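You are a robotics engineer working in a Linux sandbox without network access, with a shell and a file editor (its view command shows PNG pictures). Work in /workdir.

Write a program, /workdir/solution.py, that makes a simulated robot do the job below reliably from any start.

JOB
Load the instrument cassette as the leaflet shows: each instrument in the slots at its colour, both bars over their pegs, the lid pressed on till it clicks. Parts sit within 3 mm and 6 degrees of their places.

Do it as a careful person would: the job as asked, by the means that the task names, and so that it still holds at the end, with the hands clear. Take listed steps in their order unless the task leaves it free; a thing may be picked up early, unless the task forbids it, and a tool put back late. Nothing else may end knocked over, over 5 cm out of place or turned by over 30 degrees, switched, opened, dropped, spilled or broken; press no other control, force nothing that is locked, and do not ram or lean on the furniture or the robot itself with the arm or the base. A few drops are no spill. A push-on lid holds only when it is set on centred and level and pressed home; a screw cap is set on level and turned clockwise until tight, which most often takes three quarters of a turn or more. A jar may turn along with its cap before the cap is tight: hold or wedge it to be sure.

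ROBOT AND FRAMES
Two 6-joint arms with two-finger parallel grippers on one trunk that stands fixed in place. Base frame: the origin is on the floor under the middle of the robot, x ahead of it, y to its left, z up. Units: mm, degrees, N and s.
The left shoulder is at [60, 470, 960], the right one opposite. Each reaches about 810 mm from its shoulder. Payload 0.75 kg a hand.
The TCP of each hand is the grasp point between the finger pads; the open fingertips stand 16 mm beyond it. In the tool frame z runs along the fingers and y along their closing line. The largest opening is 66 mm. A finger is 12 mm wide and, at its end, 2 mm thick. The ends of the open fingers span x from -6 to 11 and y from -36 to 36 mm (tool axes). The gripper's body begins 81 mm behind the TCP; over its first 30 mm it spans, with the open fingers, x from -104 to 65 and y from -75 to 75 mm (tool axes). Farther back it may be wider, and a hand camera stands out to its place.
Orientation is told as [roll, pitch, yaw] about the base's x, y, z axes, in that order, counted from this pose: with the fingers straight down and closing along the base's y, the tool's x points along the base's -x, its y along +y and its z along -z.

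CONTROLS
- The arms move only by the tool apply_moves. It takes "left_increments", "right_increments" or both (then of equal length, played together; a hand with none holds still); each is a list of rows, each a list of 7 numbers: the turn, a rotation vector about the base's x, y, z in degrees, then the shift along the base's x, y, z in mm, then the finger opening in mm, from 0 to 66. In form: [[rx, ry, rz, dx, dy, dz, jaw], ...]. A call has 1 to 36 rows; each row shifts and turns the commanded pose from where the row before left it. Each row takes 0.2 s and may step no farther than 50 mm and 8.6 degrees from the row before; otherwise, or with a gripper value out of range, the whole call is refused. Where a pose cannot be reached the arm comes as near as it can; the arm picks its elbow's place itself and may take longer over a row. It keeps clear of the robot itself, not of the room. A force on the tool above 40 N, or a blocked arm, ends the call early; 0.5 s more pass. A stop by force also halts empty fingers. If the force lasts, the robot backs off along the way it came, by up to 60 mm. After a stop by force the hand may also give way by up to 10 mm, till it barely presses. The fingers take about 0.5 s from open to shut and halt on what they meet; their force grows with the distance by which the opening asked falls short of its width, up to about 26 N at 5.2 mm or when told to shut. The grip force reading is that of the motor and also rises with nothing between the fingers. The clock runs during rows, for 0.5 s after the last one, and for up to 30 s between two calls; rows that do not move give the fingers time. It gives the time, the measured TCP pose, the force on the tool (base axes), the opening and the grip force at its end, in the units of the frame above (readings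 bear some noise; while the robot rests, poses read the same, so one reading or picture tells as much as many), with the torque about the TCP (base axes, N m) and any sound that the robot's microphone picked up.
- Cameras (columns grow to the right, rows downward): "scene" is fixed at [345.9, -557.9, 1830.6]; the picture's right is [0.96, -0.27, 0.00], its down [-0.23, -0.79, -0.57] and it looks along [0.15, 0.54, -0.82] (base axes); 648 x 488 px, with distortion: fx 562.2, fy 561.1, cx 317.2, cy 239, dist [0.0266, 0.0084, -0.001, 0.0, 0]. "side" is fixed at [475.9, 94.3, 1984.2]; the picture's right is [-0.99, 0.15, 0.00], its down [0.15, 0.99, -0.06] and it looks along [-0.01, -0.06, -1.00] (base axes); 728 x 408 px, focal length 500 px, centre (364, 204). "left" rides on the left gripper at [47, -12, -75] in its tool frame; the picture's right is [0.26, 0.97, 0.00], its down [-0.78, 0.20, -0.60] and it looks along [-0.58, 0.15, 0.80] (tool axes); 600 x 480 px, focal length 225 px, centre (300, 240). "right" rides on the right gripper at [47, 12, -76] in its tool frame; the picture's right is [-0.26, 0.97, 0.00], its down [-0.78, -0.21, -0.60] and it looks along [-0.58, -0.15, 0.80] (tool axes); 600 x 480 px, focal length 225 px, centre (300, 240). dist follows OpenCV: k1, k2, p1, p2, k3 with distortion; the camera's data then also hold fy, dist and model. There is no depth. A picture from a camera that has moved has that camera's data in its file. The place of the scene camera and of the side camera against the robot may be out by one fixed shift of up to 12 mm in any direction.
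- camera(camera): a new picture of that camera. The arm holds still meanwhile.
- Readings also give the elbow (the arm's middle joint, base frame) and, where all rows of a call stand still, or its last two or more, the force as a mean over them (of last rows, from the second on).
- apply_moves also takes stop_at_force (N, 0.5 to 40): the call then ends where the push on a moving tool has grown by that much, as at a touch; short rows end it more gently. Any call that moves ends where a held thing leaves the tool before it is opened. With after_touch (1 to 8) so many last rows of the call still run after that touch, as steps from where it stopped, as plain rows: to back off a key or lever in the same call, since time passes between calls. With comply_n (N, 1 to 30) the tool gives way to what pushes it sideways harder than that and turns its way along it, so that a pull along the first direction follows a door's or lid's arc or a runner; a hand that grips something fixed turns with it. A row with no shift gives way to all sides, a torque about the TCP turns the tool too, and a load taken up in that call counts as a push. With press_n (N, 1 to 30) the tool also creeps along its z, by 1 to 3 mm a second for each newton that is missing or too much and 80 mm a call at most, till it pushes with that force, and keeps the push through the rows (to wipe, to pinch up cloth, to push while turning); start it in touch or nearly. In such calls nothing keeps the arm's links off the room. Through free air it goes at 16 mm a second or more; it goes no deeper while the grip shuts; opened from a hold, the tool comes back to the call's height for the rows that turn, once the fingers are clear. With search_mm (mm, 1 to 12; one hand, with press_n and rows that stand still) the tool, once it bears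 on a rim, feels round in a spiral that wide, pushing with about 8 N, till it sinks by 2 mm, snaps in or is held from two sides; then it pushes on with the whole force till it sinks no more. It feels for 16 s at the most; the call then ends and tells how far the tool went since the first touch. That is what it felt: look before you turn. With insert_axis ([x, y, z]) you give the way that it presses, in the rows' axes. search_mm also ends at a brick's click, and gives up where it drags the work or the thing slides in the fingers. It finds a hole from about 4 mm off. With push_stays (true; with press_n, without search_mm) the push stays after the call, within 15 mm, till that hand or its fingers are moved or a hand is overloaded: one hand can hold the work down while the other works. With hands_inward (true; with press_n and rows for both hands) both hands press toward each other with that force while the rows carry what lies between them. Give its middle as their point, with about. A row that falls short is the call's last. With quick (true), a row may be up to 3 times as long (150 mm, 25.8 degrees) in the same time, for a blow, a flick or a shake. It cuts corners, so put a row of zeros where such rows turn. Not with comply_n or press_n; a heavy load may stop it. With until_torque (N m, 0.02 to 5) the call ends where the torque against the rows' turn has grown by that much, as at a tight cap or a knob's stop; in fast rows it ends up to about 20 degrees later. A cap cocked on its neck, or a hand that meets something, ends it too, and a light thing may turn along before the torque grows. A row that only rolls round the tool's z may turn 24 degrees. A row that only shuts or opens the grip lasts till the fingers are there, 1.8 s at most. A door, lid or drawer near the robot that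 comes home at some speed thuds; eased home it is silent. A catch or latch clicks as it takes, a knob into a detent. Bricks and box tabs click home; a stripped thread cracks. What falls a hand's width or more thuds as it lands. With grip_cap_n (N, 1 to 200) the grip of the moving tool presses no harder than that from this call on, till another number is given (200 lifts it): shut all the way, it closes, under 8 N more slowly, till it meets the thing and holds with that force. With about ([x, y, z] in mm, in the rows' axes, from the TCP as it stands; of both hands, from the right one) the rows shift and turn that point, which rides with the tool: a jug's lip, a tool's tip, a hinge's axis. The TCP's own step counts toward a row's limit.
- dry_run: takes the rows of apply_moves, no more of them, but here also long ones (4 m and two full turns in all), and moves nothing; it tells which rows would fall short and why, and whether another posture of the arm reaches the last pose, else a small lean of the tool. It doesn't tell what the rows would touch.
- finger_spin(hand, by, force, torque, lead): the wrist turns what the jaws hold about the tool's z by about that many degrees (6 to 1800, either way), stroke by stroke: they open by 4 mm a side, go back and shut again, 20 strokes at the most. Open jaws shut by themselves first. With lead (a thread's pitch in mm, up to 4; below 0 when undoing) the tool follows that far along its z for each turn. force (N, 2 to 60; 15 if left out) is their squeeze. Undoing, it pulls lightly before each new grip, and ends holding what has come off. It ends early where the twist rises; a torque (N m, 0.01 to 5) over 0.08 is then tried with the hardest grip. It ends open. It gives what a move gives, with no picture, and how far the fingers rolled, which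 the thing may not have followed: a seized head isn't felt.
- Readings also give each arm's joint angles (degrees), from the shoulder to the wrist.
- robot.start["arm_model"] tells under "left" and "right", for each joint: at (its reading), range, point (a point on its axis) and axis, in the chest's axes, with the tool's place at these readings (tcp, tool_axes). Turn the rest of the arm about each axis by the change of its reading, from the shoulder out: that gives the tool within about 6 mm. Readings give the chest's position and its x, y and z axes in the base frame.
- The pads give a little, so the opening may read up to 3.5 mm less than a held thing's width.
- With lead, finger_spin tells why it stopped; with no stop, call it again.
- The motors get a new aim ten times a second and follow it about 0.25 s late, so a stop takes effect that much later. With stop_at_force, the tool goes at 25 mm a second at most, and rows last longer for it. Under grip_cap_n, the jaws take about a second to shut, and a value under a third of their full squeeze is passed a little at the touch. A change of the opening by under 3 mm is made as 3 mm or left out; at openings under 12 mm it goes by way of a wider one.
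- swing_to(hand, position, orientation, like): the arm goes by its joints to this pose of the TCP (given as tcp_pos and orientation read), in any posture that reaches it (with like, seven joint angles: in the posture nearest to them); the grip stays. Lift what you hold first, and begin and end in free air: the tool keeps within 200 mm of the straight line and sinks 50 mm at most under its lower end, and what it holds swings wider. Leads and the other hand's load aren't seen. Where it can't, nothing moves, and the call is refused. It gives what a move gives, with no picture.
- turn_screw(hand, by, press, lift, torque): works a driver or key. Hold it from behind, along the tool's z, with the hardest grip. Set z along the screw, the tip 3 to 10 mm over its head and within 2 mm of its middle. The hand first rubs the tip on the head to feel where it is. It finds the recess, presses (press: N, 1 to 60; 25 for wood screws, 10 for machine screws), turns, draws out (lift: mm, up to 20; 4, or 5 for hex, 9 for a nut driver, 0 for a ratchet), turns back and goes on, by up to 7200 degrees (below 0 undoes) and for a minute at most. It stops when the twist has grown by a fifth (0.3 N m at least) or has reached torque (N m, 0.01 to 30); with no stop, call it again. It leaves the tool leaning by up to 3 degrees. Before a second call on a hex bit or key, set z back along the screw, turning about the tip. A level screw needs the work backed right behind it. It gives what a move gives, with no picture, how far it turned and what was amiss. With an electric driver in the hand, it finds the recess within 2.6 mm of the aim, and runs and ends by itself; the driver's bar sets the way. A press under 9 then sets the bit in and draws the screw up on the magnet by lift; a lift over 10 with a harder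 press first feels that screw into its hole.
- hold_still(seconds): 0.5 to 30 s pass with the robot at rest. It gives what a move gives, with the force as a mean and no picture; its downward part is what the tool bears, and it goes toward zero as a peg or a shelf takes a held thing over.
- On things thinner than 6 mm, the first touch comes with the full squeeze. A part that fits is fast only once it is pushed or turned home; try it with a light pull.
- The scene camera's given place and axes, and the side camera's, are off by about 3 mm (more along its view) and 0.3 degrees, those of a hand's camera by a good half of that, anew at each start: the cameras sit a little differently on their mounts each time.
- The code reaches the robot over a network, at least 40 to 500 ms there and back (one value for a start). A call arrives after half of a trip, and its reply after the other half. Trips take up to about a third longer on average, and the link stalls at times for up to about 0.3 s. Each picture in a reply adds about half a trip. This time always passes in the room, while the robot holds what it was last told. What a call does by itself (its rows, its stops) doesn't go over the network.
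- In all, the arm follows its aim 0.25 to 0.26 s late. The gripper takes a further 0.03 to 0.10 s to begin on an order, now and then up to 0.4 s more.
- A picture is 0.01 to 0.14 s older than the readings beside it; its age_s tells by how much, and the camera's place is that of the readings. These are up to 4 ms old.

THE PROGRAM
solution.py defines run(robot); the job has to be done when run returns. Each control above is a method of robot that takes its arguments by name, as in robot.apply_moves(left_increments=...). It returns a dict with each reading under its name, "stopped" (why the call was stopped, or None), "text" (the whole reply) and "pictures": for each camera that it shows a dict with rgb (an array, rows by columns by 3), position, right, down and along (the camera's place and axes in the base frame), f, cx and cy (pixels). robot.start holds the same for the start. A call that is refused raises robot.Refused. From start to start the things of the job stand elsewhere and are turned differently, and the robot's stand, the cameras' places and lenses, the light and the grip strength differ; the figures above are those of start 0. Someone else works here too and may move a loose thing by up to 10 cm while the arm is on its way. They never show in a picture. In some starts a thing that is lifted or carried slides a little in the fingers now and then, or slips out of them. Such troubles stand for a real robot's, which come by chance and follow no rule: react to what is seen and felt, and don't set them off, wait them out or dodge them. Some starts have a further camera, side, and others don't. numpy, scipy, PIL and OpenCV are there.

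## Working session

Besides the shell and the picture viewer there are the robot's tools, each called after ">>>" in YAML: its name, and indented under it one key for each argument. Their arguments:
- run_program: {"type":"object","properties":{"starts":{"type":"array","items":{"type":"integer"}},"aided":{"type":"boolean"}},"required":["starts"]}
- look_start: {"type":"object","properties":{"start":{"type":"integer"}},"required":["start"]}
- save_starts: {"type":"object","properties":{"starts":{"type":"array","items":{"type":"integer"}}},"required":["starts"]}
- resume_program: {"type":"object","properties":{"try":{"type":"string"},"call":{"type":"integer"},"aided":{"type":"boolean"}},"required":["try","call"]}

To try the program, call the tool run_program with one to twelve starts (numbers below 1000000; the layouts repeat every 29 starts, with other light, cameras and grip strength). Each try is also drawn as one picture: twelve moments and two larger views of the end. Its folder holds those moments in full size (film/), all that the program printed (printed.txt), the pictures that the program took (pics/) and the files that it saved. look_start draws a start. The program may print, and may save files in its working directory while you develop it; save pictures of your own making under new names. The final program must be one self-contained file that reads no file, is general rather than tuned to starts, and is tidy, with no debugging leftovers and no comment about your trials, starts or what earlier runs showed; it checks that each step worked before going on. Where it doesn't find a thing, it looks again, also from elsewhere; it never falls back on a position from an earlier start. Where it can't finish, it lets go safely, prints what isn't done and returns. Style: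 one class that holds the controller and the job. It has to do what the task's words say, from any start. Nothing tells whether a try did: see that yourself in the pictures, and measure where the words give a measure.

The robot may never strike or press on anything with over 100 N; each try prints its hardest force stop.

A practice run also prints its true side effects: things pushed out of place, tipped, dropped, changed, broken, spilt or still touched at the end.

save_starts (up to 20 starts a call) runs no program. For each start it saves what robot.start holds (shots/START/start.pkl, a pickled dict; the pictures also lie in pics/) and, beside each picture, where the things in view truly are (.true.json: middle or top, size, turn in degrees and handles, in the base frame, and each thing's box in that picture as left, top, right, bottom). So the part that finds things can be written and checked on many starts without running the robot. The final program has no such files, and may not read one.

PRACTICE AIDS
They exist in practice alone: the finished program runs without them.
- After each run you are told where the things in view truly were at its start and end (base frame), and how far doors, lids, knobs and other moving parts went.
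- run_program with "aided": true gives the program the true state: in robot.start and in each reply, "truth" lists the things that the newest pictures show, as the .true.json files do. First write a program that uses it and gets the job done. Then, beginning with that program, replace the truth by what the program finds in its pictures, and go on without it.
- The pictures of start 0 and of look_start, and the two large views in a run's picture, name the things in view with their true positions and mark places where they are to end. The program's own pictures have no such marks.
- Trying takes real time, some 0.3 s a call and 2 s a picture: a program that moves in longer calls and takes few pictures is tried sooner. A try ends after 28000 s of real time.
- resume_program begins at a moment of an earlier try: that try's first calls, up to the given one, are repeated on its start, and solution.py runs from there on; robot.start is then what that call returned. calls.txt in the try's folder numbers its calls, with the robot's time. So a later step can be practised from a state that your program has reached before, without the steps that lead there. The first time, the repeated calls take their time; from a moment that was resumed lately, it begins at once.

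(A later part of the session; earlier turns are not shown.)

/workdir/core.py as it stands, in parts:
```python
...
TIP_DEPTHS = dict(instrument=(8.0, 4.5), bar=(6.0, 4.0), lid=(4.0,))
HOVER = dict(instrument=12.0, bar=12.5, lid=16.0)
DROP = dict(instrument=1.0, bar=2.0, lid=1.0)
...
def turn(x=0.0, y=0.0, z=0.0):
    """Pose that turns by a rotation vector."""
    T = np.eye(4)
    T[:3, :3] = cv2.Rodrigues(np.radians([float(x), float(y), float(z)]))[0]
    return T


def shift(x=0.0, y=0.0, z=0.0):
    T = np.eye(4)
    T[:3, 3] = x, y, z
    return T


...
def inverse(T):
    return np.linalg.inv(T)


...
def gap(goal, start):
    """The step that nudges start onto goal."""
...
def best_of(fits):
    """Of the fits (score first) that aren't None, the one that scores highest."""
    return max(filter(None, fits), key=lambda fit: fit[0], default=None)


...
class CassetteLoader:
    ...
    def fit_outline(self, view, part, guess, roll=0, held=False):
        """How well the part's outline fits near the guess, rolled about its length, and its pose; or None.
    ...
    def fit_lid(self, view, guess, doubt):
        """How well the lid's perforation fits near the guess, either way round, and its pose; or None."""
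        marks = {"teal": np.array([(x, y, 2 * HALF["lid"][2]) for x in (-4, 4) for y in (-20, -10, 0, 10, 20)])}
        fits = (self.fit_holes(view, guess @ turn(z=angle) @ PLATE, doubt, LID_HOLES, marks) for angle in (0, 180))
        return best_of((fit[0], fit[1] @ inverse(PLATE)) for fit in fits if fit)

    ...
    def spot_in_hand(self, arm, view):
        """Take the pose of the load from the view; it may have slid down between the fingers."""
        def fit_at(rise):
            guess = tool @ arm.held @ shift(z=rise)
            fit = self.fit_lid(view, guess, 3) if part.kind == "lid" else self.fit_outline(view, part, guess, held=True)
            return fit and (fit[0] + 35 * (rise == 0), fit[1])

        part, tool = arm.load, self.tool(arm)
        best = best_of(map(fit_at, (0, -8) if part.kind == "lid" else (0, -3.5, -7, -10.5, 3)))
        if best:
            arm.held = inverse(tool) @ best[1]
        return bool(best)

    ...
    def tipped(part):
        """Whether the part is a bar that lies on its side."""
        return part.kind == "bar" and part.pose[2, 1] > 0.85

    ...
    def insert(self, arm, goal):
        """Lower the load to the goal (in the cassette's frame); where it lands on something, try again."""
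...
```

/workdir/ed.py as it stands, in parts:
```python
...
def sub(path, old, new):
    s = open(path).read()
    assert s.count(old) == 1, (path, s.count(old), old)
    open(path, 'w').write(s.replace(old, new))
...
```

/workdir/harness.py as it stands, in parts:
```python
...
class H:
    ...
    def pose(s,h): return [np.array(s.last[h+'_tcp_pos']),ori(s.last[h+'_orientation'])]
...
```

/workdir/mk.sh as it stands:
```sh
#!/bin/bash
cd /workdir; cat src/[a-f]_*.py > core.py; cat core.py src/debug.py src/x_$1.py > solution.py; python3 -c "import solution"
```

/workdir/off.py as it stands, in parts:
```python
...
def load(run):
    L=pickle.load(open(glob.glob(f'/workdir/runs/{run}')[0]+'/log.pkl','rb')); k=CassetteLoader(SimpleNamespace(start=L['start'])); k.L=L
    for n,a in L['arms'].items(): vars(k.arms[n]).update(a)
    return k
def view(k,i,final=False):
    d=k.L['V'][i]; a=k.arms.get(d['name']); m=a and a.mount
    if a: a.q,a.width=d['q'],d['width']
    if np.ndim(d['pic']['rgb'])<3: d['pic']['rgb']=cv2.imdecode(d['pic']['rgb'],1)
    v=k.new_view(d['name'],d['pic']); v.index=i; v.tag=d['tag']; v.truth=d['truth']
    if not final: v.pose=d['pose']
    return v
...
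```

```bash
cd /workdir && cat src/debug.py src/x_job.py src/x_tip.py src/x_chaos.py ed.py u25.py t3.py && cat off.py && ls runs | tail -30
```

```text
import pickle, traceback, time
np.set_printoptions(linewidth=200, precision=2, suppress=True)
def p6(T): return np.round(np.append(T[:3,3], [np.degrees(np.arcsin(T[2,1])), np.degrees(np.arcsin(T[2,0])), heading(T[:,0])]), 1)
class Dbg(CassetteLoader):
    def __init__(s, robot):
        s.V = []; s.M = []; s.calls = 0; s.tag = ''; s.truth = None; s.f = open('log.txt', 'w'); s.last_holes = s.last_floor = s.last_fit = None
        super().__init__(robot)
    def log(s, *a): print('%3d' % s.calls, *a, file=s.f, flush=True)
    def say(s, *a): s.log(*a); print(*a)
    def accept(s, reply):
        super().accept(reply); s.calls += 1
        extra = [l for l in reply.get('text', '').split('\n') if l and not l.startswith(('left', 'right', 'chest', 'time'))]
        if reply['stopped'] or any('heard' in l and 'snap' not in l for l in extra): s.say('   !!', s.calls, reply['stopped'], '|', extra)
        elif extra: s.log('   text', extra)
    def snap(s, name):
        r = s.robot.camera(camera=name); s.calls += 1; v = s.new_view(name, r['pictures'][name]); s.truth = r.get('truth')
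        a = s.arms.get(name)
        s.V.append(dict(name=name, tag=s.tag, pic=dict(r['pictures'][name], rgb=cv2.imencode('.png', np.asarray(r['pictures'][name]['rgb'], np.uint8), [cv2.IMWRITE_PNG_COMPRESSION, 2])[1]), truth=s.truth, call=s.calls, pose=v.pose, q=a and a.q, width=a and a.width, mount=a and a.mount, tools={k: s.tool(b) for k, b in s.arms.items()},
                        cassette=s.cassette, held=a and a.held, load=a and a.load and a.load.name, parts={p.name: p.pose for p in s.parts}, fits=[]))
        v.index = len(s.V) - 1
        return v
    def sight_floor(s, arm, view):
        s.last_holes = s.last_floor = None; c = s.cassette; e = super().sight_floor(arm, view)
        s.log('    floor v%d' % view.index, arm.name[0], s.last_holes, s.last_floor, 'mount', gap(arm.mount, arm.given_mount)[:3])
        s.V[view.index]['pose'] = view.pose; s.V[view.index]['cassette'] = s.cassette
        if c is not s.cassette: (s.say if length((c - s.cassette)[:3, 3]) > 4 else s.log)('  CASSETTE MOVED', p6(s.cassette))
        return e
    def follow(s, arm, path):
        a = (s.calls, arm.name, arm.q, arm.side, arm.aim, arm.bias, path[-1], len(path)); super().follow(arm, path)
        s.M.append(a + (arm.q, arm.side, arm.aim))
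    def spot(s, view, part, near, radius, rises=(0,), rolls=(0,)):
        s.last_fit = s.last_holes = None; ok = super().spot(view, part, near, radius, rises, rolls[::-1])
        s.log('   spot v%d' % view.index, part.name, ok and p6(inverse(s.cassette) @ part.pose), s.last_fit and (s.last_fit[0], s.free_fit[3:5]) or s.last_holes)
        s.V[view.index]['fits'].append((part.name, part.pose if ok else None))
        return ok
    def spot_in_hand(s, arm, view):
        s.last_fit = s.last_holes = None; h = arm.held; ok = super().spot_in_hand(arm, view)
        s.log('   hand v%d' % view.index, ok, 'change', gap(inverse(h) @ arm.held, np.eye(4)), 'at', p6(inverse(s.cassette) @ s.tool(arm) @ arm.held), 'w', arm.width, s.last_fit and (s.last_fit[0], s.free_fit[:5]) or s.last_holes)
        s.V[view.index]['fits'].append((arm.load.name, s.tool(arm) @ arm.held if ok else None))
        return ok
    def plan(s, part):
        t = time.time(); arm, grip, goal = r = super().plan(part)
        if arm is None: s.log('NO PLAN', part.name, round(time.time() - t, 1)); return r
        z = grip.tool[:3, 2]
        s.log('PLAN', part.name, arm.name, 'z', z, 'y', grip.tool[:3, 1], 'off', round(carry(grip.tool, PAD)[0], 1), 'jaw', round(grip.jaw, 1), 'goal', p6(goal), round(time.time() - t, 1)); s.tag = part.name
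        return r
    def settle(s, arm, goal, points, across, height, tries=6):
        e = lambda: (carry(s.tool(arm), points) - carry(goal, points)).ravel()
        e0 = e(); c = s.calls; ok = super().settle(arm, goal, points, across, height, tries)
        s.log('   settle', ok, s.calls - c, e0.round(1), '->', e().round(1), 'F', s.reply.get(arm.name + '_wrist_force'))
        return ok
    def lower(s, arm, goal, points):
        c = s.calls; r = super().lower(arm, goal, points)
        s.log('   lower', round(r, 1), s.calls - c, (carry(s.tool(arm), points) - carry(goal, points)).ravel().round(1), 'F', s.reply.get(arm.name + '_wrist_force'))
        return r
    def send(s, arm, aims, rest=2, **o):
        super().send(arm, aims, rest, **o)
        if s.pressing: s.log('    push', s.reply.get(arm.name + '_wrist_force'), s.reply.get(arm.name + '_moment'), p6(inverse(s.cassette) @ s.tool(arm) @ arm.held), s.reply.get('heard'))
    pressing = False
    def press(s, arm):
        s.pressing = True
        try: return super().press(arm)
        finally: s.pressing = False
    def checkpoint(s):
        pickle.dump({k: v for k, v in vars(s).items() if k not in ('robot', 'f', 'V', 'M', 'reply', 'truth', 'last_fit') and not callable(v)}, open('ck_%d.pkl' % s.calls, 'wb'))
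    def set_jaw(s, arm, opening, rest=4, **o):
        super().set_jaw(arm, opening, rest, **o)
        if rest > 2: s.log('   jaw', round(opening, 1), arm.width, s.reply.get(arm.name + '_grip_force'))
    def load(s, part):
        c = s.calls; n = len(s.V); s.checkpoint()
        try: super().load(part)
        finally: (s.log if part.done and len(s.V) - n < 6 else s.say)(('ok' if part.done else 'FAILED'), part.name[:3], '%.1f %.1f' % s.misplacement(part)[:2], 'c%d' % c, 'p%d' % (len(s.V) - n))
    def dump(s):
        pickle.dump(dict(V=s.V, M=s.M, slots=s.slots, start={k: v for k, v in s.robot.start.items()}, arms={k: vars(a) for k, a in s.arms.items()}), open('log.pkl', 'wb'))
class Resumed:
    def __init__(s, robot, start): s._r = robot; s.start = start
    def __getattr__(s, n): return getattr(s._r, n)
RESUME = None
def run(robot):
    if RESUME:
        folder = '/workdir/runs/' + RESUME[0]
        k = Dbg(Resumed(robot, pickle.load(open(folder + '/log.pkl', 'rb'))['start']))
        vars(k).update(pickle.load(open(folder + '/ck_%d.pkl' % RESUME[1], 'rb')))
    else: k = Dbg(robot)
    try: body(k)
    except Exception: print('CRASH'); traceback.print_exc(file=k.f); raise SystemExit(1)
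    finally: k.dump()
def body(k):
    if RESUME: k.prepare = lambda: None
    k.run()
RESUME = ('033_start203', 271)
def catch_up(k, call):
    k.calls = call - 1; k.accept(k.robot._r.start)
    for m in pickle.load(open('/workdir/runs/%s/log.pkl' % RESUME[0], 'rb'))['M']:
        if RESUME[1] <= m[0] < call: a = k.arms[m[1]]; a.side, a.aim, a.bias = m[9], m[10], m[5]
def body(k):
    catch_up(k, 293); k.left.jaw = 16.0
    k.prepare = lambda: (k.recover(), k.survey([k.parts[7]]))
    k.run()
def body(k):
    rng = np.random.default_rng(int(np.asarray(k.robot.start['pictures']['left']['rgb']).sum()) % 100000)
    names = [p.name for p in k.parts]; w = np.array([1] * 6 + [1.6, 1.6, 2.2])
    drops = set(rng.choice(names, 3, replace=False, p=w / w.sum())); moves = set(rng.choice(names, 2, replace=False))
    if RESUME: k.prepare = lambda: None; drops = moves = set()
    insert, load = k.insert, k.load
    def insert2(arm, goal):
        if arm.load.name in drops:
            drops.remove(arm.load.name); T = k.tool(arm); f = rng.uniform(0.1, 0.95)
            k.travel(arm, k.lifted(arm, nudged(T, gap(k.cassette @ goal @ inverse(arm.held), T) * f), 0))
            k.say('DROP', arm.load.name[:3], p6(k.tool(arm) @ arm.held)[[0, 1, 2, 5]], 'c%d' % k.calls)
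            k.set_jaw(arm, 30); k.set_jaw(arm, 0)
            raise RuntimeError('')
        insert(arm, goal)
    def load2(part):
        if part.name in moves:
            moves.remove(part.name); a = rng.uniform(0, 6.3)
            part.pose = nudged(part.pose, np.array([np.cos(a), np.sin(a), 0, 0, 0, rng.uniform(-.4, .4)]) * rng.uniform(30, 100)); k.log('MOVE', part.name, p6(part.pose))
        load(part)
    recover = k.recover
    def recover2():
        k.checkpoint(); recover()
    k.insert, k.load, k.recover = insert2, load2, recover2
    k.run()
A, B, C, D, E, F, G = ['/workdir/src/' + n for n in ('a_base.py', 'b_motion.py', 'c_vision.py', 'd_parts.py', 'e_plan.py', 'f_job.py', 'debug.py')]
def sub(path, old, new):
    s = open(path).read()
    assert s.count(old) == 1, (path, s.count(old), old)
    open(path, 'w').write(s.replace(old, new))
def between(path, start, end, new):
    s = open(path).read(); a = s.index(start); b = s.index(end, a + 1) if end else len(s)
    open(path, 'w').write(s[:a] + new + s[b:])
from off import *
k=load('034_start203'); ims=[]; c=(130,0,430,280)
for i in (20,29):
    d=k.L['V'][i]; d['fits']=[('second bar',d['tools']['left']@d['held'])]
    ims.append(show(k,i,c,1.5)); v=view(k,i); s,m=k.tint(v,'teal')
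    ims.append(cv2.resize(np.dstack([m*255,s*500,s*500]).clip(0,255).astype(np.uint8)[c[1]:c[3],c[0]:c[2]],None,fx=1.5,fy=1.5))
sheet(ims,4)
import sys,os,json; os.chdir('/workdir/v'); sys.path.insert(0,'/workdir')
from solution import *
import solution,mock,glob
solution.print=lambda *a,**k:(Dbg.out.append('[%s]'%a[0]) if ':' in str(a[0]) or not isinstance(a[0],str) else None)
REST=dict(zip([c+' instrument' for c in 'green purple blue orange yellow red'.split()],[shift(0,126+31*j,11.5) for j in range(6)]))
REST.update({'first bar':shift(145,193,7.5)@turn(z=-90),'second bar':shift(145,-7,7.5)@turn(z=-90)})
def spot(s,v,p,near,r,rises=0,rolls=0):
    if p.pose is None: p.pose=REST[p.name]
    return True
def set_jaw(s,a,o,rest=4,**k):
    mock.Mock.w=s.w; CassetteLoader.set_jaw(s,a,o,rest,**k)
pl=Dbg.plan
def plan(s,p):
    r=pl(s,p); s.w=r[1].width-1; g=r[1]; y=g.tool[:3,1]; z=g.tool[:3,2]
    s.out.append('%s:%s l%.0f r%.0f s%.0f o%.0f j%.0f%s'%(p.name[:3],r[0].name[0],np.degrees(np.arccos(-z[2])),np.degrees(np.arcsin(y[2])),wrapped(heading(y),90),carry(g.tool,PAD)[0]*np.sign(z[0] if abs(z[0])>abs(z[1]) else 1),g.jaw,'' if length((r[2]-p.home)[:2,3])<1 else ' STAGE%s'%p6(r[2])[[1,5]])); return r
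for n in map(int,sys.argv[1:]):
    TT={t['name']:t for f in glob.glob(f'../shots/{n}/pics/000_*.true.json') for t in json.load(open(f))['things']}; T=TT.get('instrument cassette',dict(centre=[548,113],yaw=-89)); W=shift(*T['centre'][:2],913.5)@turn(z=T['yaw']+90)
    l=TT['cassette lid']; REST['lid']=inverse(W)@shift(*l['centre'][:2],913.5+14.5)@turn(z=l['yaw'])
    Dbg.find_tags=lambda s,v:(W,'orange purple yellow green red blue'.split()); Dbg.sight_floor=lambda s,a,v:a.sightings.append(0) or True; Dbg.dump=lambda s:print(n,' | '.join(x for x in s.out if 'l30 r0 s0 o0' not in x.replace('-0','0')))
    Dbg.spot=spot; Dbg.misplacement=CassetteLoader.misplacement; Dbg.spot_in_hand=lambda *a:True; Dbg.set_jaw=set_jaw; Dbg.plan=plan; Dbg.out=[]; Dbg.checkpoint=lambda s:0; Dbg.press=lambda s,a:setattr(s,'clicked',True) or True; Dbg.say=Dbg.log; Dbg.new_view=lambda *a:SimpleNamespace(pose=0)
    try: run(mock.Mock(n))
    except Exception as e: traceback.print_exc(limit=-4)
from core import *
import pickle,glob,sys
np.set_printoptions(linewidth=200,precision=2,suppress=True)
def load(run):
    L=pickle.load(open(glob.glob(f'/workdir/runs/{run}')[0]+'/log.pkl','rb')); k=CassetteLoader(SimpleNamespace(start=L['start'])); k.L=L
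    for n,a in L['arms'].items(): vars(k.arms[n]).update(a)
    return k
def view(k,i,final=False):
    d=k.L['V'][i]; a=k.arms.get(d['name']); m=a and a.mount
    if a: a.q,a.width=d['q'],d['width']
    if np.ndim(d['pic']['rgb'])<3: d['pic']['rgb']=cv2.imdecode(d['pic']['rgb'],1)
    v=k.new_view(d['name'],d['pic']); v.index=i; v.tag=d['tag']; v.truth=d['truth']
    if not final: v.pose=d['pose']
    return v
def img(v,gain=True):
    im=v.rgb[:,:,::-1]; im=im*(235/np.percentile(im,99) if gain else 1); return np.ascontiguousarray(im.clip(0,255).astype(np.uint8))
def pts(im,uv,col=(0,0,255),r=1,k=1,o=(0,0)):
    for p in np.reshape(uv,(-1,2)):
        if np.abs(p).max()<5000: cv2.circle(im,tuple(np.round(((p-o+.5)*k-.5)*16).astype(int)),int(r*16),col,-1,cv2.LINE_AA,4)
def sheet(ims,n,name='a',labels=None):
    h=max(i.shape[0] for i in ims); w=max(i.shape[1] for i in ims); ims=[cv2.copyMakeBorder(i,0,h-i.shape[0],0,w-i.shape[1],0) for i in ims]
    for i,l in zip(ims,labels or []): cv2.putText(i,str(l),(3,14),0,.5,(0,255,255),1)
    while len(ims)%n: ims.append(ims[0]*0)
    cv2.imwrite(f'/workdir/v/{name}.png',np.vstack([np.hstack(ims[i:i+n]) for i in range(0,len(ims),n)]))
def show(k,i,crop=None,z=1):
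    v=view(k,i); im=img(v); d=k.L['V'][i]; P={p.name:p for p in k.parts}
    o=np.array(crop[:2]) if crop else np.zeros(2)
    if crop: im=im[crop[1]:crop[3],crop[0]:crop[2]]
    im=cv2.resize(im,None,fx=z,fy=z,interpolation=cv2.INTER_CUBIC)
    for n,T in d.get('fits',[]):
        if T is not None: cv2.polylines(im,[cv2.convexHull((((project(v,carry(T,P[n].hull))-o+.5)*z-.5)*16).astype(np.int32))],True,(0,0,255),1,cv2.LINE_AA,4)
    pts(im,project(v,carry(d['cassette'],[(x,y,27.5) for x in(34,-34) for y in(79,-79)])),(0,255,0),1.5,z,o)
    return im
030_start190
030_start193
030_start197
030_start198
031_start204
031_start206
031_start207
031_start208
031_start209
031_start213
031_start217
031_start218
031_start220
031_start221
031_start222
031_start226
032_start206
033_start203
033_start205
033_start210
033_start212
033_start216
033_start219
033_start223
033_start227
033_start228
033_start229
033_start230
033_start231
034_start203
```

```bash
cd /workdir && cat > /tmp/e.py <<'EOF'
import sys; sys.path.insert(0,'/workdir')
from ed import *
sub(D, '''            guess = tool @ arm.held @ shift(z=rise)
            fit = self.fit_lid(view, guess, 3) if part.kind == "lid" else self.fit_outline(view, part, guess, held=True)
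            return fit and (fit[0] + 35 * (rise == 0), fit[1])

        part, tool = arm.load, self.tool(arm)
''', '''            guess = tool @ arm.held @ turn(x=-roll) @ shift(z=rise)
            fit = self.fit_lid(view, guess, 3) if part.kind == "lid" else self.fit_outline(view, part, guess, roll, True)
            return fit and (fit[0] + 35 * (rise == 0), fit[1])

        part, tool, roll = arm.load, self.tool(arm), 90 * self.tipped(arm.load)
''')
EOF
python3 /tmp/e.py && ./mk.sh job && grep -n "hand v" runs/034_start203/log.txt | cut -c1-200 | tail -12
cat > u26.py <<'EOF'
from off import *
k=load('034_start203'); ims=[]; c=(130,0,430,280)
for i,d in enumerate(k.L['V']):
    if d['load']=='second bar':
        v=view(k,i); a=k.left; a.load=k.parts[7]; a.held=d['held']; k.parts[7].pose=d['parts']['second bar']
        T=v.pose@inverse(d['mount']); k.tool=lambda arm:T
        h=a.held; ok=k.spot_in_hand(a,v)
        print(i,k.tipped(a.load),ok,gap(inverse(h)@a.held,np.eye(4)))
        for rise in (0,-3.5,3):
            roll=90*k.tipped(a.load); f=k.fit_outline(v,a.load,T@h@turn(x=-roll)@shift(z=rise),roll,True); print('    ',rise,f and round(f[0]),k.last_fit[0])
EOF
python3 u26.py
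```

```text
66:367    hand v14 True change [ 0.02 -0.44  0.    0.    0.    0.18] at [ 2.2 60.9 27.3 -1.5  1.   0.3] w 9.5 ((136, 128, 191, -0.67, 0), array([ 0.38,  0.13, -0.  , -0.04,  2.15]))
98:397    hand v20 False change [ 0.  0.  0. -0. -0. -0.] at [ 45.6  42.4  83.   38.2   0.4 -44.3] w 9.4 ((64, 23, 155, 0.18, 0), array([ 0.16, -1.61, -0.02, -0.47, -3.62]))
135:452    hand v29 True change [-0.27  0.09  0.01 -0.   -0.    1.61] at [ 44.9  39.9  72.4  38.4   1.3 -43.8] w 9.5 ((67, 30, 140, 0.0, 0), array([ 0.  , -2.26, -0.03, -0.61, -3.27]))
139:464    hand v31 True change [ 0.46 -0.89 -0.01 -0.   -0.    0.56] at [ 42.3  42.7  55.2  38.5   1.8 -44.4] w 9.5 ((55, 30, 136, -0.1, 0), array([ 0.61, -0.88, -0.01, -0.63, -3.16]))
157:501    hand v35 True change [-0.16  0.58  0.92 -0.    0.22 -0.95] at [-33.   -0.   59.6  -0.   -0.  -91.2] w 13.0 ((224, 220, 228, -0.21, 1), array([-0.45,  0.55, -2.05, -1.37,  0.01]))
159:504    hand v36 True change [ 0.26 -0.16 -0.32 -0.    0.01  0.09] at [-36.3  -1.9  38.4   0.9   1.3 -89.9] w 13.0 ((228, 217, 229, -0.17, 1), array([-0.03, -0.18, -3.27, -1.01, -0.2 ]))
181:546    hand v41 True change [ 0.13 -0.12  0.25 -0.    0.07  0.2 ] at [ 31.3  -0.7  53.8   0.    0.4 -89.9] w 12.8 ((243, 237, 253, -0.17, 1), array([-0.  , -0.15, -2.76, -0.99, -0.05]))
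183:549    hand v42 True change [ 0.07 -0.04  0.39 -0.   -0.02 -0.  ] at [ 34.4   0.3  33.1   0.3   0.1 -90. ] w 12.8 ((246, 236, 257, -0.15, 1), array([-0.02, -0.07, -2.62, -0.82, -0.11]))
204:591    hand v47 True change [-0.04 -0.29  0.03  0.02  0.    0.27] at [ -10.8  -11.3   69.    -0.2    0.1 -118.3] w 15.5 (28, 131, 150, 8, 8)
205:594    hand v48 True change [ 0.   -0.   -0.    0.01  0.   -0.01] at [ -11.7  -10.1   67.3    0.9   -1.3 -118.9] w 15.5 (29, 131, 150, 8, 8)
219:628    hand v52 True change [ 0.38 -0.37  1.3  -1.13 -1.11 -0.32] at [  0.9   1.1  64.3  -1.4   1.  -90. ] w 15.6 (24, 135, 149, 9, 9)
220:631    hand v53 True change [0.   0.01 0.01 0.04 0.01 0.01] at [  0.5  -0.1  63.1   1.6   1.1 -89.8] w 15.6 (28, 135, 149, 9, 9)
20 True True [-0.11 -0.   -1.67 -0.    0.53 -0.  ]
     0 -49 (135, 106, 149, -0.29, 0)
     -3.5 -51 (140, 106, 156, 0.13, 0)
     3 -74 (130, 100, 144, -0.65, 0)
29 True True [  0.49 -10.5    2.24   0.    -0.97  -0.  ]
     0 -82 (125, 99, 137, -0.79, 0)
     -3.5 -49 (129, 115, 142, -0.56, 0)
     3 -111 (120, 80, 132, -0.92, 0)
30 True True [ 0.04 -0.   -0.1  -0.   -0.38 -0.  ]
     0 -33 (118, 104, 135, -0.16, 0)
     -3.5 -31 (122, 112, 139, 0.23, 0)
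     3 -40 (114, 104, 128, -0.48, 0)
31 True True [  0.86 -10.5    1.83  -0.    -0.24  -0.  ]
     0 -98 (109, 74, 133, -0.75, 0)
     -3.5 -65 (111, 95, 137, -0.57, 0)
     3 -74 (106, 73, 129, -0.51, 0)
35 False True [-0.05  0.6   0.48 -0.    0.12 -0.94]
     0 -30 (243, 226, 250, -0.29, 1)
     -3.5 -23 (243, 230, 249, -0.25, 1)
     3 -31 (243, 226, 250, -0.31, 1)
36 False True [-0.1  -0.06  0.02 -0.   -0.07  0.12]
     0 -22 (246, 233, 252, -0.22, 1)
     -3.5 -23 (245, 231, 251, -0.2, 1)
     3 -23 (246, 233, 252, -0.23, 1)
```

```bash
cd /workdir && cat > /tmp/e.py <<'EOF'
import sys; sys.path.insert(0,'/workdir')
from ed import *
sub(D, '''        best = best_of(map(fit_at, (0, -8) if part.kind == "lid" else (0, -3.5, -7, -10.5, 3)))
''', '''        best = best_of(map(fit_at, (0,) if roll else SLIPS[part.kind]))
''')
sub(A, '''HOVER = dict(''', '''SLIPS = dict(instrument=(0, -3.5, -7, -10.5, 3), bar=(0, -3.5, -7, -10.5, 3), lid=(0, -8))
HOVER = dict(''')
EOF
python3 /tmp/e.py && ./mk.sh job && ls shots | wc -l && (python3 t3.py 0 2 4 6 8 10 12 14 > /tmp/m1.txt 2>&1 & python3 t3.py 1 3 5 7 9 11 13 16 > /tmp/m2.txt 2>&1; wait; cat /tmp/m1.txt /tmp/m2.txt | cut -c1-240)
```

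```text
40
0 pur:l l36 r-0 s-0 o0 j23 | fir:l l41 r-0 s-0 o20 j26 | sec:l l45 r-0 s16 o-25 j28 | lid:l l31 r-6 s-0 o0 j28
2 fir:l l30 r-0 s-0 o20 j26 | sec:l l45 r-0 s8 o0 j27
4 fir:l l30 r-0 s-0 o20 j26 | sec:l l41 r-0 s-0 o20 j26 | lid:r l45 r-0 s0 o-0 j27 STAGE[ -10.2 -121.9]
6 fir:l l30 r-0 s-0 o20 j26 | sec:l l36 r-0 s-0 o20 j26 | lid:r l36 r-0 s0 o-0 j27 STAGE[ -10.8 -119. ]
8 ora:l l31 r6 s-0 o0 j24 | fir:l l41 r-0 s-0 o20 j26 | sec:l l45 r-6 s-0 o20 j27 | lid:r l45 r6 s-8 o-0 j29 STAGE[ -21.6 -126.9]
10 ora:l l31 r6 s-0 o0 j24 | fir:l l41 r-6 s-0 o20 j27 | sec:l l43 r-13 s8 o-66 j29 | lid:r l36 r-0 s0 o-0 j27
12 fir:l l30 r-0 s-0 o20 j26 | sec:l l41 r-6 s8 o-25 j28
14 fir:l l30 r-0 s-0 o20 j26 | sec:l l45 r-0 s-0 o20 j26 | lid:r l45 r-0 s-0 o0 j27 STAGE[-10.6  30. ] | lid:l l31 r-6 s0 o-0 j28
1 fir:l l30 r-0 s-0 o20 j26 | sec:l l45 r-0 s-0 o20 j26 | lid:r l41 r-0 s0 o-0 j27 STAGE[ -11.  -117.8]
3 fir:l l41 r-6 s8 o20 j28 | sec:l l43 r-13 s8 o-66 j29 | lid:r l45 r-0 s0 o-0 j27
5 fir:l l30 r-0 s-0 o20 j26 | sec:l l36 r-0 s-0 o20 j26 | lid:r l41 r-0 s0 o-0 j27 STAGE[ -10.4 -121.3]
7 ora:l l36 r-0 s-0 o0 j23 | pur:l l36 r-0 s-0 o0 j23 | fir:l l41 r-0 s-0 o20 j26 | sec:l l46 r-13 s-0 o-25 j24 | lid:r l41 r-0 s0 o-0 j27
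9 fir:l l45 r-0 s-0 o20 j26 | sec:r l41 r6 s0 o-25 j27
11 fir:l l30 r-0 s-0 o20 j26 | sec:l l45 r-0 s8 o-25 j27 | lid:r l41 r-0 s0 o-0 j27 STAGE[ -39.8 -118.7]
13 fir:l l48 r-20 s8 o0 j30 | sec:r l41 r6 s-8 o-66 j28 | lid:r l36 r-0 s0 o-0 j27
16 ora:l l36 r-0 s-0 o0 j23 | pur:l l36 r-0 s-0 o0 j23 | fir:l l45 r-6 s8 o20 j28 | sec:r l41 r6 s-8 o-25 j28
```

>>> run_program:
  starts: [232,235,239,240,241,242,245,248,255,246,243,261]

```text
start 232: the program ran to its end; ended at 761 s after 392 calls; force stops 0; side effects: none; picture: runs/035_start232/film.png
truly, at the start (base frame, mm): blue mirror middle [486.0, 236.0, 925.0], turned -86.0 degrees; red explorer middle [465.0, 327.0, 925.0], turned -86.0 degrees; green scaler middle [475.0, 173.0, 925.0], turned -86.0 degrees; yellow excavator middle [467.0, 297.0, 925.0], turned -86.0 degrees; purple plugger middle [473.0, 204.0, 925.0], turned -86.0 degrees; orange burnisher middle [469.0, 266.0, 925.0], turned -86.0 degrees; retaining bar middle [616.0, 249.0, 921.0], turned -86.0 degrees; retaining bar middle [629.0, 49.0, 921.0], turned -86.0 degrees; cassette lid middle [471.0, -205.0, 920.0], turned -83.0 degrees; instrument cassette middle [484.0, 46.0, 927.0], turned -86.0 degrees; instrument board middle [524.0, 37.0, 914.0], turned -86.0 degrees
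truly, at the end (base frame, mm): blue mirror middle [491.0, 110.0, 926.0], turned -85.0 degrees; red explorer middle [478.0, 84.0, 926.0], turned -85.0 degrees; green scaler middle [480.0, 59.0, 926.0], turned -85.0 degrees; yellow excavator middle [482.0, 34.0, 926.0], turned -85.0 degrees; purple plugger middle [485.0, 9.0, 926.0], turned -85.0 degrees; orange burnisher middle [485.0, -15.0, 926.0], turned -85.0 degrees; retaining bar middle [516.0, 49.0, 936.0], turned -85.0 degrees; retaining bar middle [447.0, 43.0, 936.0], turned -85.0 degrees; cassette lid middle [481.0, 47.0, 953.0], turned -85.0 degrees; rumpled scrub top middle [709.0, 532.0, 944.0], its own corners (two of the hem, then the upper outer ends) [[724.0, 439.0, 903.0], [690.0, 541.0, 902.0], [843.0, 460.0, 912.0], [654.0, 459.0, 901.0]], the middle of its top edge [734.0, 645.0, 905.0], 12% lying open
second bar: the fingers didn't get hold of it
ok sec 0.2 -1.0 c232 p8
ok lid 0.5 -0.3 c306 p10
The cassette is loaded and closed.

start 235: the program ran to its end; ended at 918 s after 465 calls; force stops 0; side effects: none; picture: runs/035_start235/film.png
truly, at the start (base frame, mm): blue mirror middle [510.0, 249.0, 925.0], turned -96.0 degrees; red explorer middle [505.0, 343.0, 925.0], turned -96.0 degrees; green scaler middle [489.0, 189.0, 925.0], turned -96.0 degrees; yellow excavator middle [502.0, 312.0, 925.0], turned -96.0 degrees; purple plugger middle [492.0, 220.0, 925.0], turned -96.0 degrees; orange burnisher middle [499.0, 281.0, 925.0], turned -96.0 degrees; retaining bar middle [640.0, 240.0, 921.0], turned -96.0 degrees; retaining bar middle [620.0, 41.0, 921.0], turned -96.0 degrees; cassette lid middle [475.0, -159.0, 922.0], turned -96.0 degrees; instrument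 cassette middle [477.0, 63.0, 927.0], turned -96.0 degrees; instrument board middle [515.0, 47.0, 914.0], turned -96.0 degrees
truly, at the end (base frame, mm): blue mirror middle [496.0, 124.0, 926.0], turned -95.0 degrees; red explorer middle [479.0, 100.0, 926.0], turned -95.0 degrees; green scaler middle [476.0, 75.0, 926.0], turned -95.0 degrees; yellow excavator middle [473.0, 50.0, 926.0], turned -95.0 degrees; purple plugger middle [472.0, 25.0, 926.0], turned -95.0 degrees; orange burnisher middle [470.0, 1.0, 926.0], turned -95.0 degrees; retaining bar middle [509.0, 60.0, 936.0], turned -95.0 degrees; retaining bar middle [441.0, 65.0, 936.0], turned -95.0 degrees; cassette lid middle [475.0, 63.0, 953.0], turned -95.0 degrees; folded scrub top middle [718.0, -454.0, 929.0], turned -94.0 degrees; folded scrub top middle [724.0, -450.0, 909.0], turned -97.0 degrees; instrument cassette middle [475.0, 63.0, 927.0], turned -95.0 degrees
second bar: the fingers didn't get hold of it
second bar: the fingers didn't get hold of it
ok sec 1.1 -0.8 c240 p19
The cassette is loaded and closed.

start 239: the program ran to its end; ended at 626 s after 333 calls; force stops 0; side effects: none; picture: runs/035_start239/film.png
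truly, at the start (base frame, mm): blue mirror middle [469.0, 217.0, 925.0], turned -86.0 degrees; red explorer middle [447.0, 308.0, 925.0], turned -86.0 degrees; green scaler middle [458.0, 154.0, 925.0], turned -86.0 degrees; yellow excavator middle [449.0, 278.0, 925.0], turned -86.0 degrees; purple plugger middle [456.0, 185.0, 925.0], turned -86.0 degrees; orange burnisher middle [452.0, 247.0, 925.0], turned -86.0 degrees; retaining bar middle [598.0, 231.0, 921.0], turned -86.0 degrees; retaining bar middle [613.0, 31.0, 921.0], turned -86.0 degrees; cassette lid middle [504.0, -191.0, 922.0], turned -86.0 degrees; instrument cassette middle [468.0, 28.0, 927.0], turned -86.0 degrees; instrument board middle [509.0, 19.0, 914.0], turned -86.0 degrees
truly, at the end (base frame, mm): blue mirror middle [479.0, 91.0, 926.0], turned -86.0 degrees; red explorer middle [465.0, 65.0, 926.0], turned -85.0 degrees; green scaler middle [467.0, 40.0, 926.0], turned -86.0 degrees; yellow excavator middle [468.0, 15.0, 926.0], turned -86.0 degrees; purple plugger middle [471.0, -10.0, 926.0], turned -86.0 degrees; orange burnisher middle [474.0, -35.0, 926.0], turned -86.0 degrees; retaining bar middle [501.0, 30.0, 936.0], turned -86.0 degrees; retaining bar middle [434.0, 25.0, 936.0], turned -86.0 degrees; cassette lid middle [468.0, 27.0, 953.0], turned -86.0 degrees; rumpled scrub top middle [690.0, 515.0, 944.0], its own corners (two of the hem, then the upper outer ends) [[705.0, 422.0, 903.0], [670.0, 524.0, 902.0], [824.0, 445.0, 912.0], [635.0, 442.0, 901.0]], the middle of its top edge [714.0, 628.0, 905.0], 12% lying open
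ok sec 0.6 -0.2 c217 p11
The cassette is loaded and closed.

start 240: the program ran to its end; ended at 780 s after 374 calls; force stops 0; side effects: none; picture: runs/035_start240/film.png
truly, at the start (base frame, mm): blue mirror middle [464.0, 300.0, 925.0], turned -75.0 degrees; red explorer middle [426.0, 387.0, 925.0], turned -75.0 degrees; green scaler middle [466.0, 237.0, 925.0], turned -75.0 degrees; yellow excavator middle [434.0, 357.0, 925.0], turned -75.0 degrees; purple plugger middle [458.0, 267.0, 925.0], turned -75.0 degrees; orange burnisher middle [442.0, 327.0, 925.0], turned -75.0 degrees; retaining bar middle [589.0, 338.0, 921.0], turned -75.0 degrees; retaining bar middle [640.0, 144.0, 921.0], turned -75.0 degrees; cassette lid middle [574.0, -94.0, 922.0], turned -75.0 degrees; instrument cassette middle [498.0, 114.0, 927.0], turned -75.0 degrees; instrument board middle [540.0, 113.0, 914.0], turned -75.0 degrees
truly, at the end (base frame, mm): blue mirror middle [497.0, 178.0, 926.0], turned -75.0 degrees; red explorer middle [489.0, 151.0, 926.0], turned -75.0 degrees; green scaler middle [497.0, 127.0, 926.0], turned -75.0 degrees; yellow excavator middle [502.0, 102.0, 926.0], turned -75.0 degrees; purple plugger middle [508.0, 78.0, 926.0], turned -75.0 degrees; orange burnisher middle [515.0, 54.0, 926.0], turned -75.0 degrees; retaining bar middle [532.0, 123.0, 936.0], turned -75.0 degrees; retaining bar middle [466.0, 106.0, 936.0], turned -75.0 degrees; cassette lid middle [499.0, 115.0, 953.0], turned -75.0 degrees; rumpled scrub top middle [627.0, 634.0, 944.0], its own corners (two of the hem, then the upper outer ends) [[659.0, 545.0, 903.0], [606.0, 640.0, 902.0], [772.0, 589.0, 912.0], [587.0, 552.0, 901.0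]], the middle of its top edge [630.0, 749.0, 905.0], 12% lying open; instrument cassette middle [499.0, 115.0, 927.0], turned -75.0 degrees; instrument board middle [540.0, 113.0, 914.0], turned -75.0 degrees
ok fir 1.1 0.5 c181 p7
ok sec 0.8 0.1 c243 p6
ok lid 1.1 0.1 c296 p10
The cassette is loaded and closed.

start 241: the program ran to its end; ended at 609 s after 300 calls; force stops 0; side effects: none; picture: runs/035_start241/film.png
truly, at the start (base frame, mm): blue mirror middle [467.0, 216.0, 925.0], turned -97.0 degrees; red explorer middle [463.0, 310.0, 925.0], turned -97.0 degrees; green scaler middle [445.0, 156.0, 925.0], turned -97.0 degrees; yellow excavator middle [459.0, 279.0, 925.0], turned -97.0 degrees; purple plugger middle [449.0, 187.0, 925.0], turned -97.0 degrees; orange burnisher middle [456.0, 249.0, 925.0], turned -97.0 degrees; retaining bar middle [597.0, 206.0, 921.0], turned -97.0 degrees; retaining bar middle [574.0, 7.0, 921.0], turned -97.0 degrees; cassette lid middle [426.0, -191.0, 922.0], turned -97.0 degrees; instrument cassette middle [431.0, 30.0, 927.0], turned -97.0 degrees; instrument board middle [469.0, 14.0, 914.0], turned -97.0 degrees
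truly, at the end (base frame, mm): blue mirror middle [452.0, 91.0, 926.0], turned -96.0 degrees; red explorer middle [434.0, 68.0, 926.0], turned -97.0 degrees; green scaler middle [431.0, 44.0, 926.0], turned -97.0 degrees; yellow excavator middle [429.0, 18.0, 926.0], turned -97.0 degrees; purple plugger middle [426.0, -6.0, 926.0], turned -97.0 degrees; orange burnisher middle [424.0, -32.0, 926.0], turned -96.0 degrees; retaining bar middle [465.0, 27.0, 936.0], turned -97.0 degrees; retaining bar middle [397.0, 34.0, 936.0], turned -97.0 degrees; cassette lid middle [431.0, 30.0, 953.0], turned -96.0 degrees; folded scrub top middle [665.0, -490.0, 929.0], turned -95.0 degrees; folded scrub top middle [671.0, -486.0, 909.0], turned -98.0 degrees; rumpled scrub top middle [740.0, 468.0, 944.0], its own corners (two of the hem, then the upper outer ends) [[737.0, 374.0, 903.0], [722.0, 481.0, 902.0], [859.0, 373.0, 912.0], [673.0, 406.0, 901.0]], the middle of its top edge [785.0, 574.0, 905.0], 12% lying open
The cassette is loaded and closed.

start 242: the program ran to its end; ended at 570 s after 310 calls; force stops 0; side effects: none; picture: runs/035_start242/film.png
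truly, at the start (base frame, mm): blue mirror middle [497.0, 228.0, 925.0], turned -93.0 degrees; red explorer middle [488.0, 321.0, 925.0], turned -93.0 degrees; green scaler middle [479.0, 167.0, 925.0], turned -93.0 degrees; yellow excavator middle [486.0, 290.0, 925.0], turned -93.0 degrees; purple plugger middle [481.0, 198.0, 925.0], turned -93.0 degrees; orange burnisher middle [485.0, 259.0, 925.0], turned -93.0 degrees; retaining bar middle [628.0, 224.0, 921.0], turned -93.0 degrees; retaining bar middle [616.0, 24.0, 921.0], turned -93.0 degrees; cassette lid middle [478.0, -182.0, 922.0], turned -93.0 degrees; instrument cassette middle [471.0, 40.0, 927.0], turned -93.0 degrees; instrument board middle [511.0, 26.0, 914.0], turned -93.0 degrees
truly, at the end (base frame, mm): blue mirror middle [490.0, 102.0, 926.0], turned -93.0 degrees; red explorer middle [473.0, 78.0, 926.0], turned -93.0 degrees; green scaler middle [472.0, 53.0, 926.0], turned -93.0 degrees; yellow excavator middle [470.0, 28.0, 926.0], turned -93.0 degrees; purple plugger middle [467.0, 3.0, 926.0], turned -93.0 degrees; orange burnisher middle [466.0, -22.0, 926.0], turned -93.0 degrees; retaining bar middle [505.0, 38.0, 936.0], turned -93.0 degrees; retaining bar middle [437.0, 42.0, 936.0], turned -93.0 degrees; cassette lid middle [471.0, 40.0, 953.0], turned -93.0 degrees; folded scrub top middle [733.0, -467.0, 929.0], turned -92.0 degrees; folded scrub top middle [738.0, -463.0, 909.0], turned -95.0 degrees
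The cassette is loaded and closed.

start 245: the program ran to its end; ended at 627 s after 313 calls; force stops 0; side effects: none; picture: runs/035_start245/film.png
truly, at the start (base frame, mm): blue mirror middle [535.0, 220.0, 925.0], turned -101.0 degrees; red explorer middle [538.0, 314.0, 925.0], turned -101.0 degrees; green scaler middle [508.0, 162.0, 925.0], turned -101.0 degrees; yellow excavator middle [532.0, 284.0, 925.0], turned -101.0 degrees; purple plugger middle [514.0, 193.0, 925.0], turned -101.0 degrees; orange burnisher middle [526.0, 254.0, 925.0], turned -101.0 degrees; retaining bar middle [663.0, 200.0, 921.0], turned -101.0 degrees; retaining bar middle [625.0, 3.0, 921.0], turned -101.0 degrees; cassette lid middle [461.0, -183.0, 922.0], turned -101.0 degrees; instrument cassette middle [484.0, 38.0, 927.0], turned -101.0 degrees; instrument board middle [521.0, 18.0, 914.0], turned -101.0 degrees
truly, at the end (base frame, mm): blue mirror middle [508.0, 97.0, 926.0], turned -101.0 degrees; red explorer middle [490.0, 75.0, 926.0], turned -101.0 degrees; green scaler middle [485.0, 51.0, 926.0], turned -101.0 degrees; yellow excavator middle [480.0, 26.0, 926.0], turned -101.0 degrees; purple plugger middle [476.0, 1.0, 926.0], turned -101.0 degrees; orange burnisher middle [471.0, -23.0, 926.0], turned -101.0 degrees; retaining bar middle [517.0, 32.0, 936.0], turned -101.0 degrees; retaining bar middle [450.0, 44.0, 936.0], turned -101.0 degrees; cassette lid middle [484.0, 38.0, 953.0], turned -101.0 degrees; folded scrub top middle [676.0, -499.0, 929.0], turned -100.0 degrees; folded scrub top middle [682.0, -496.0, 909.0], turned -102.0 degrees
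ok sec 0.4 -1.0 c220 p6
The cassette is loaded and closed.

start 248: the program ran to its end; ended at 641 s after 327 calls; force stops 0; side effects: none; picture: runs/035_start248/film.png
truly, at the start (base frame, mm): blue mirror middle [499.0, 185.0, 925.0], turned -97.0 degrees; red explorer middle [495.0, 279.0, 925.0], turned -97.0 degrees; green scaler middle [477.0, 125.0, 925.0], turned -97.0 degrees; yellow excavator middle [491.0, 248.0, 925.0], turned -97.0 degrees; purple plugger middle [481.0, 156.0, 925.0], turned -97.0 degrees; orange burnisher middle [488.0, 218.0, 925.0], turned -97.0 degrees; retaining bar middle [629.0, 175.0, 921.0], turned -97.0 degrees; retaining bar middle [606.0, -24.0, 921.0], turned -97.0 degrees; cassette lid middle [458.0, -222.0, 922.0], turned -97.0 degrees; instrument cassette middle [463.0, -1.0, 927.0], turned -97.0 degrees; instrument board middle [501.0, -17.0, 914.0], turned -97.0 degrees
truly, at the end (base frame, mm): blue mirror middle [485.0, 60.0, 926.0], turned -97.0 degrees; red explorer middle [466.0, 37.0, 926.0], turned -96.0 degrees; green scaler middle [464.0, 13.0, 926.0], turned -96.0 degrees; yellow excavator middle [462.0, -13.0, 926.0], turned -97.0 degrees; purple plugger middle [458.0, -38.0, 926.0], turned -97.0 degrees; orange burnisher middle [457.0, -63.0, 926.0], turned -96.0 degrees; retaining bar middle [497.0, -5.0, 936.0], turned -97.0 degrees; retaining bar middle [429.0, 3.0, 936.0], turned -97.0 degrees; cassette lid middle [463.0, 0.0, 953.0], turned -96.0 degrees; folded scrub top middle [697.0, -521.0, 929.0], turned -95.0 degrees; folded scrub top middle [703.0, -517.0, 909.0], turned -98.0 degrees
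ok fir 0.8 -0.7 c188 p7
The cassette is loaded and closed.

start 255: the program ran to its end; ended at 921 s after 429 calls; force stops 0; side effects: none; picture: runs/035_start255/film.png
truly, at the start (base frame, mm): blue mirror middle [560.0, 302.0, 925.0], turned -89.0 degrees; red explorer middle [544.0, 395.0, 925.0], turned -89.0 degrees; green scaler middle [546.0, 240.0, 925.0], turned -89.0 degrees; yellow excavator middle [545.0, 364.0, 925.0], turned -89.0 degrees; purple plugger middle [546.0, 271.0, 925.0], turned -89.0 degrees; orange burnisher middle [545.0, 333.0, 925.0], turned -89.0 degrees; retaining bar middle [690.0, 308.0, 921.0], turned -89.0 degrees; retaining bar middle [692.0, 108.0, 921.0], turned -89.0 degrees; cassette lid middle [525.0, -142.0, 920.0], turned 177.0 degrees
truly, at the end (base frame, mm): blue mirror middle [560.0, 175.0, 926.0], turned -89.0 degrees; red explorer middle [546.0, 150.0, 926.0], turned -90.0 degrees; green scaler middle [545.0, 125.0, 926.0], turned -89.0 degrees; yellow excavator middle [546.0, 100.0, 926.0], turned -90.0 degrees; purple plugger middle [546.0, 75.0, 926.0], turned -90.0 degrees; orange burnisher middle [547.0, 50.0, 926.0], turned -89.0 degrees; retaining bar middle [581.0, 113.0, 936.0], turned -90.0 degrees; retaining bar middle [512.0, 112.0, 936.0], turned -90.0 degrees; cassette lid middle [546.0, 113.0, 953.0], turned -89.0 degrees; instrument cassette middle [546.0, 113.0, 927.0], turned -90.0 degrees
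  CASSETTE MOVED [-1.5 -4.   0.   0.   0.   0.3]
  CASSETTE MOVED [ 0.2  0.2  0.   0.   0.  -0.1]
ok fir 0.1 -1.2 c217 p6
ok sec 0.4 -1.0 c254 p11
ok lid 1.0 -0.2 c343 p10
The cassette is loaded and closed.

start 246: the program ran to its end; ended at 822 s after 370 calls; force stops 0; side effects: none; picture: runs/035_start246/film.png
truly, at the start (base frame, mm): blue mirror middle [452.0, 301.0, 925.0], turned -80.0 degrees; red explorer middle [422.0, 391.0, 925.0], turned -80.0 degrees; green scaler middle [448.0, 238.0, 925.0], turned -80.0 degrees; yellow excavator middle [427.0, 360.0, 925.0], turned -80.0 degrees; purple plugger middle [443.0, 268.0, 925.0], turned -80.0 degrees; orange burnisher middle [432.0, 330.0, 925.0], turned -80.0 degrees; retaining bar middle [580.0, 327.0, 921.0], turned -80.0 degrees; retaining bar middle [613.0, 130.0, 921.0], turned -80.0 degrees; cassette lid middle [471.0, -137.0, 920.0], turned 2.0 degrees; instrument cassette middle [469.0, 113.0, 927.0], turned -80.0 degrees; instrument board middle [510.0, 108.0, 914.0], turned -80.0 degrees
truly, at the end (base frame, mm): blue mirror middle [474.0, 177.0, 926.0], turned -81.0 degrees; red explorer middle [463.0, 149.0, 926.0], turned -81.0 degrees; green scaler middle [467.0, 125.0, 926.0], turned -81.0 degrees; yellow excavator middle [471.0, 100.0, 926.0], turned -80.0 degrees; purple plugger middle [474.0, 75.0, 926.0], turned -80.0 degrees; orange burnisher middle [480.0, 51.0, 926.0], turned -81.0 degrees; retaining bar middle [502.0, 117.0, 936.0], turned -80.0 degrees; retaining bar middle [435.0, 107.0, 936.0], turned -81.0 degrees; cassette lid middle [469.0, 112.0, 953.0], turned 100.0 degrees; instrument cassette middle [469.0, 112.0, 927.0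], turned -81.0 degrees; rumpled scrub top middle [645.0, 619.0, 944.0], its own corners (two of the hem, then the upper outer ends) [[668.0, 528.0, 903.0], [624.0, 626.0, 902.0], [785.0, 561.0, 912.0], [597.0, 541.0, 901.0]], the middle of its top edge [658.0, 733.0, 905.0], 12% lying open; instrument board middle [510.0, 108.0, 914.0], turned -80.0 degrees
ok fir 0.5 -0.6 c212 p6
ok lid 0.9 0.3 c292 p10
The cassette is loaded and closed.

start 243: the program ran to its end; ended at 823 s after 402 calls; force stops 0; side effects: none; picture: runs/035_start243/film.png
truly, at the start (base frame, mm): blue mirror middle [501.0, 320.0, 925.0], turned -83.0 degrees; red explorer middle [476.0, 411.0, 925.0], turned -83.0 degrees; green scaler middle [493.0, 257.0, 925.0], turned -83.0 degrees; yellow excavator middle [479.0, 380.0, 925.0], turned -83.0 degrees; purple plugger middle [490.0, 288.0, 925.0], turned -83.0 degrees; orange burnisher middle [483.0, 349.0, 925.0], turned -83.0 degrees; retaining bar middle [630.0, 339.0, 921.0], turned -83.0 degrees; retaining bar middle [653.0, 140.0, 921.0], turned -83.0 degrees; cassette lid middle [553.0, -86.0, 922.0], turned -83.0 degrees; instrument cassette middle [508.0, 131.0, 927.0], turned -83.0 degrees; instrument board middle [549.0, 124.0, 914.0], turned -83.0 degrees
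truly, at the end (base frame, mm): blue mirror middle [516.0, 194.0, 926.0], turned -83.0 degrees; red explorer middle [504.0, 168.0, 926.0], turned -83.0 degrees; green scaler middle [506.0, 143.0, 926.0], turned -83.0 degrees; yellow excavator middle [510.0, 117.0, 926.0], turned -83.0 degrees; purple plugger middle [512.0, 93.0, 926.0], turned -83.0 degrees; orange burnisher middle [515.0, 68.0, 926.0], turned -84.0 degrees; retaining bar middle [542.0, 134.0, 936.0], turned -83.0 degrees; retaining bar middle [475.0, 126.0, 936.0], turned -84.0 degrees; cassette lid middle [508.0, 130.0, 953.0], turned -84.0 degrees; instrument cassette middle [508.0, 130.0, 927.0], turned -83.0 degrees; instrument board middle [549.0, 124.0, 914.0], turned -83.0 degrees; rumpled scrub top middle [710.0, 627.0, 944.0], its own corners (two of the hem, then the upper outer ends) [[729.0, 535.0, 903.0], [690.0, 635.0, 902.0], [847.0, 562.0, 912.0], [659.0, 552.0, 901.0]], the middle of its top edge [730.0, 740.0, 905.0], 12% lying open
ok sec 0.5 -1.3 c236 p11
ok lid 0.8 -0.3 c307 p10
The cassette is loaded and closed.

start 261: the program ran to its end; ended at 811 s after 402 calls; force stops 0; side effects: none; picture: runs/035_start261/film.png
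truly, at the start (base frame, mm): blue mirror middle [486.0, 236.0, 925.0], turned -86.0 degrees; red explorer middle [465.0, 327.0, 925.0], turned -86.0 degrees; green scaler middle [475.0, 173.0, 925.0], turned -86.0 degrees; yellow excavator middle [467.0, 297.0, 925.0], turned -86.0 degrees; purple plugger middle [473.0, 204.0, 925.0], turned -86.0 degrees; orange burnisher middle [469.0, 266.0, 925.0], turned -86.0 degrees; retaining bar middle [616.0, 249.0, 921.0], turned -86.0 degrees; retaining bar middle [629.0, 49.0, 921.0], turned -86.0 degrees; cassette lid middle [471.0, -205.0, 920.0], turned -83.0 degrees; instrument cassette middle [484.0, 46.0, 927.0], turned -86.0 degrees; instrument board middle [524.0, 37.0, 914.0], turned -86.0 degrees
truly, at the end (base frame, mm): blue mirror middle [490.0, 112.0, 926.0], turned -85.0 degrees; red explorer middle [477.0, 85.0, 926.0], turned -85.0 degrees; green scaler middle [479.0, 61.0, 926.0], turned -85.0 degrees; yellow excavator middle [480.0, 36.0, 926.0], turned -85.0 degrees; purple plugger middle [483.0, 11.0, 926.0], turned -85.0 degrees; orange burnisher middle [485.0, -15.0, 926.0], turned -85.0 degrees; retaining bar middle [513.0, 51.0, 936.0], turned -85.0 degrees; retaining bar middle [446.0, 45.0, 936.0], turned -85.0 degrees; cassette lid middle [480.0, 48.0, 953.0], turned -84.0 degrees; rumpled scrub top middle [709.0, 532.0, 944.0], its own corners (two of the hem, then the upper outer ends) [[724.0, 439.0, 903.0], [690.0, 541.0, 902.0], [843.0, 460.0, 912.0], [654.0, 459.0, 901.0]], the middle of its top edge [734.0, 645.0, 905.0], 12% lying open
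  CASSETTE MOVED [-2.2  1.4  0.   0.   0.   1.6]
ok lid 0.5 -0.1 c319 p10
The cassette is loaded and closed.
```

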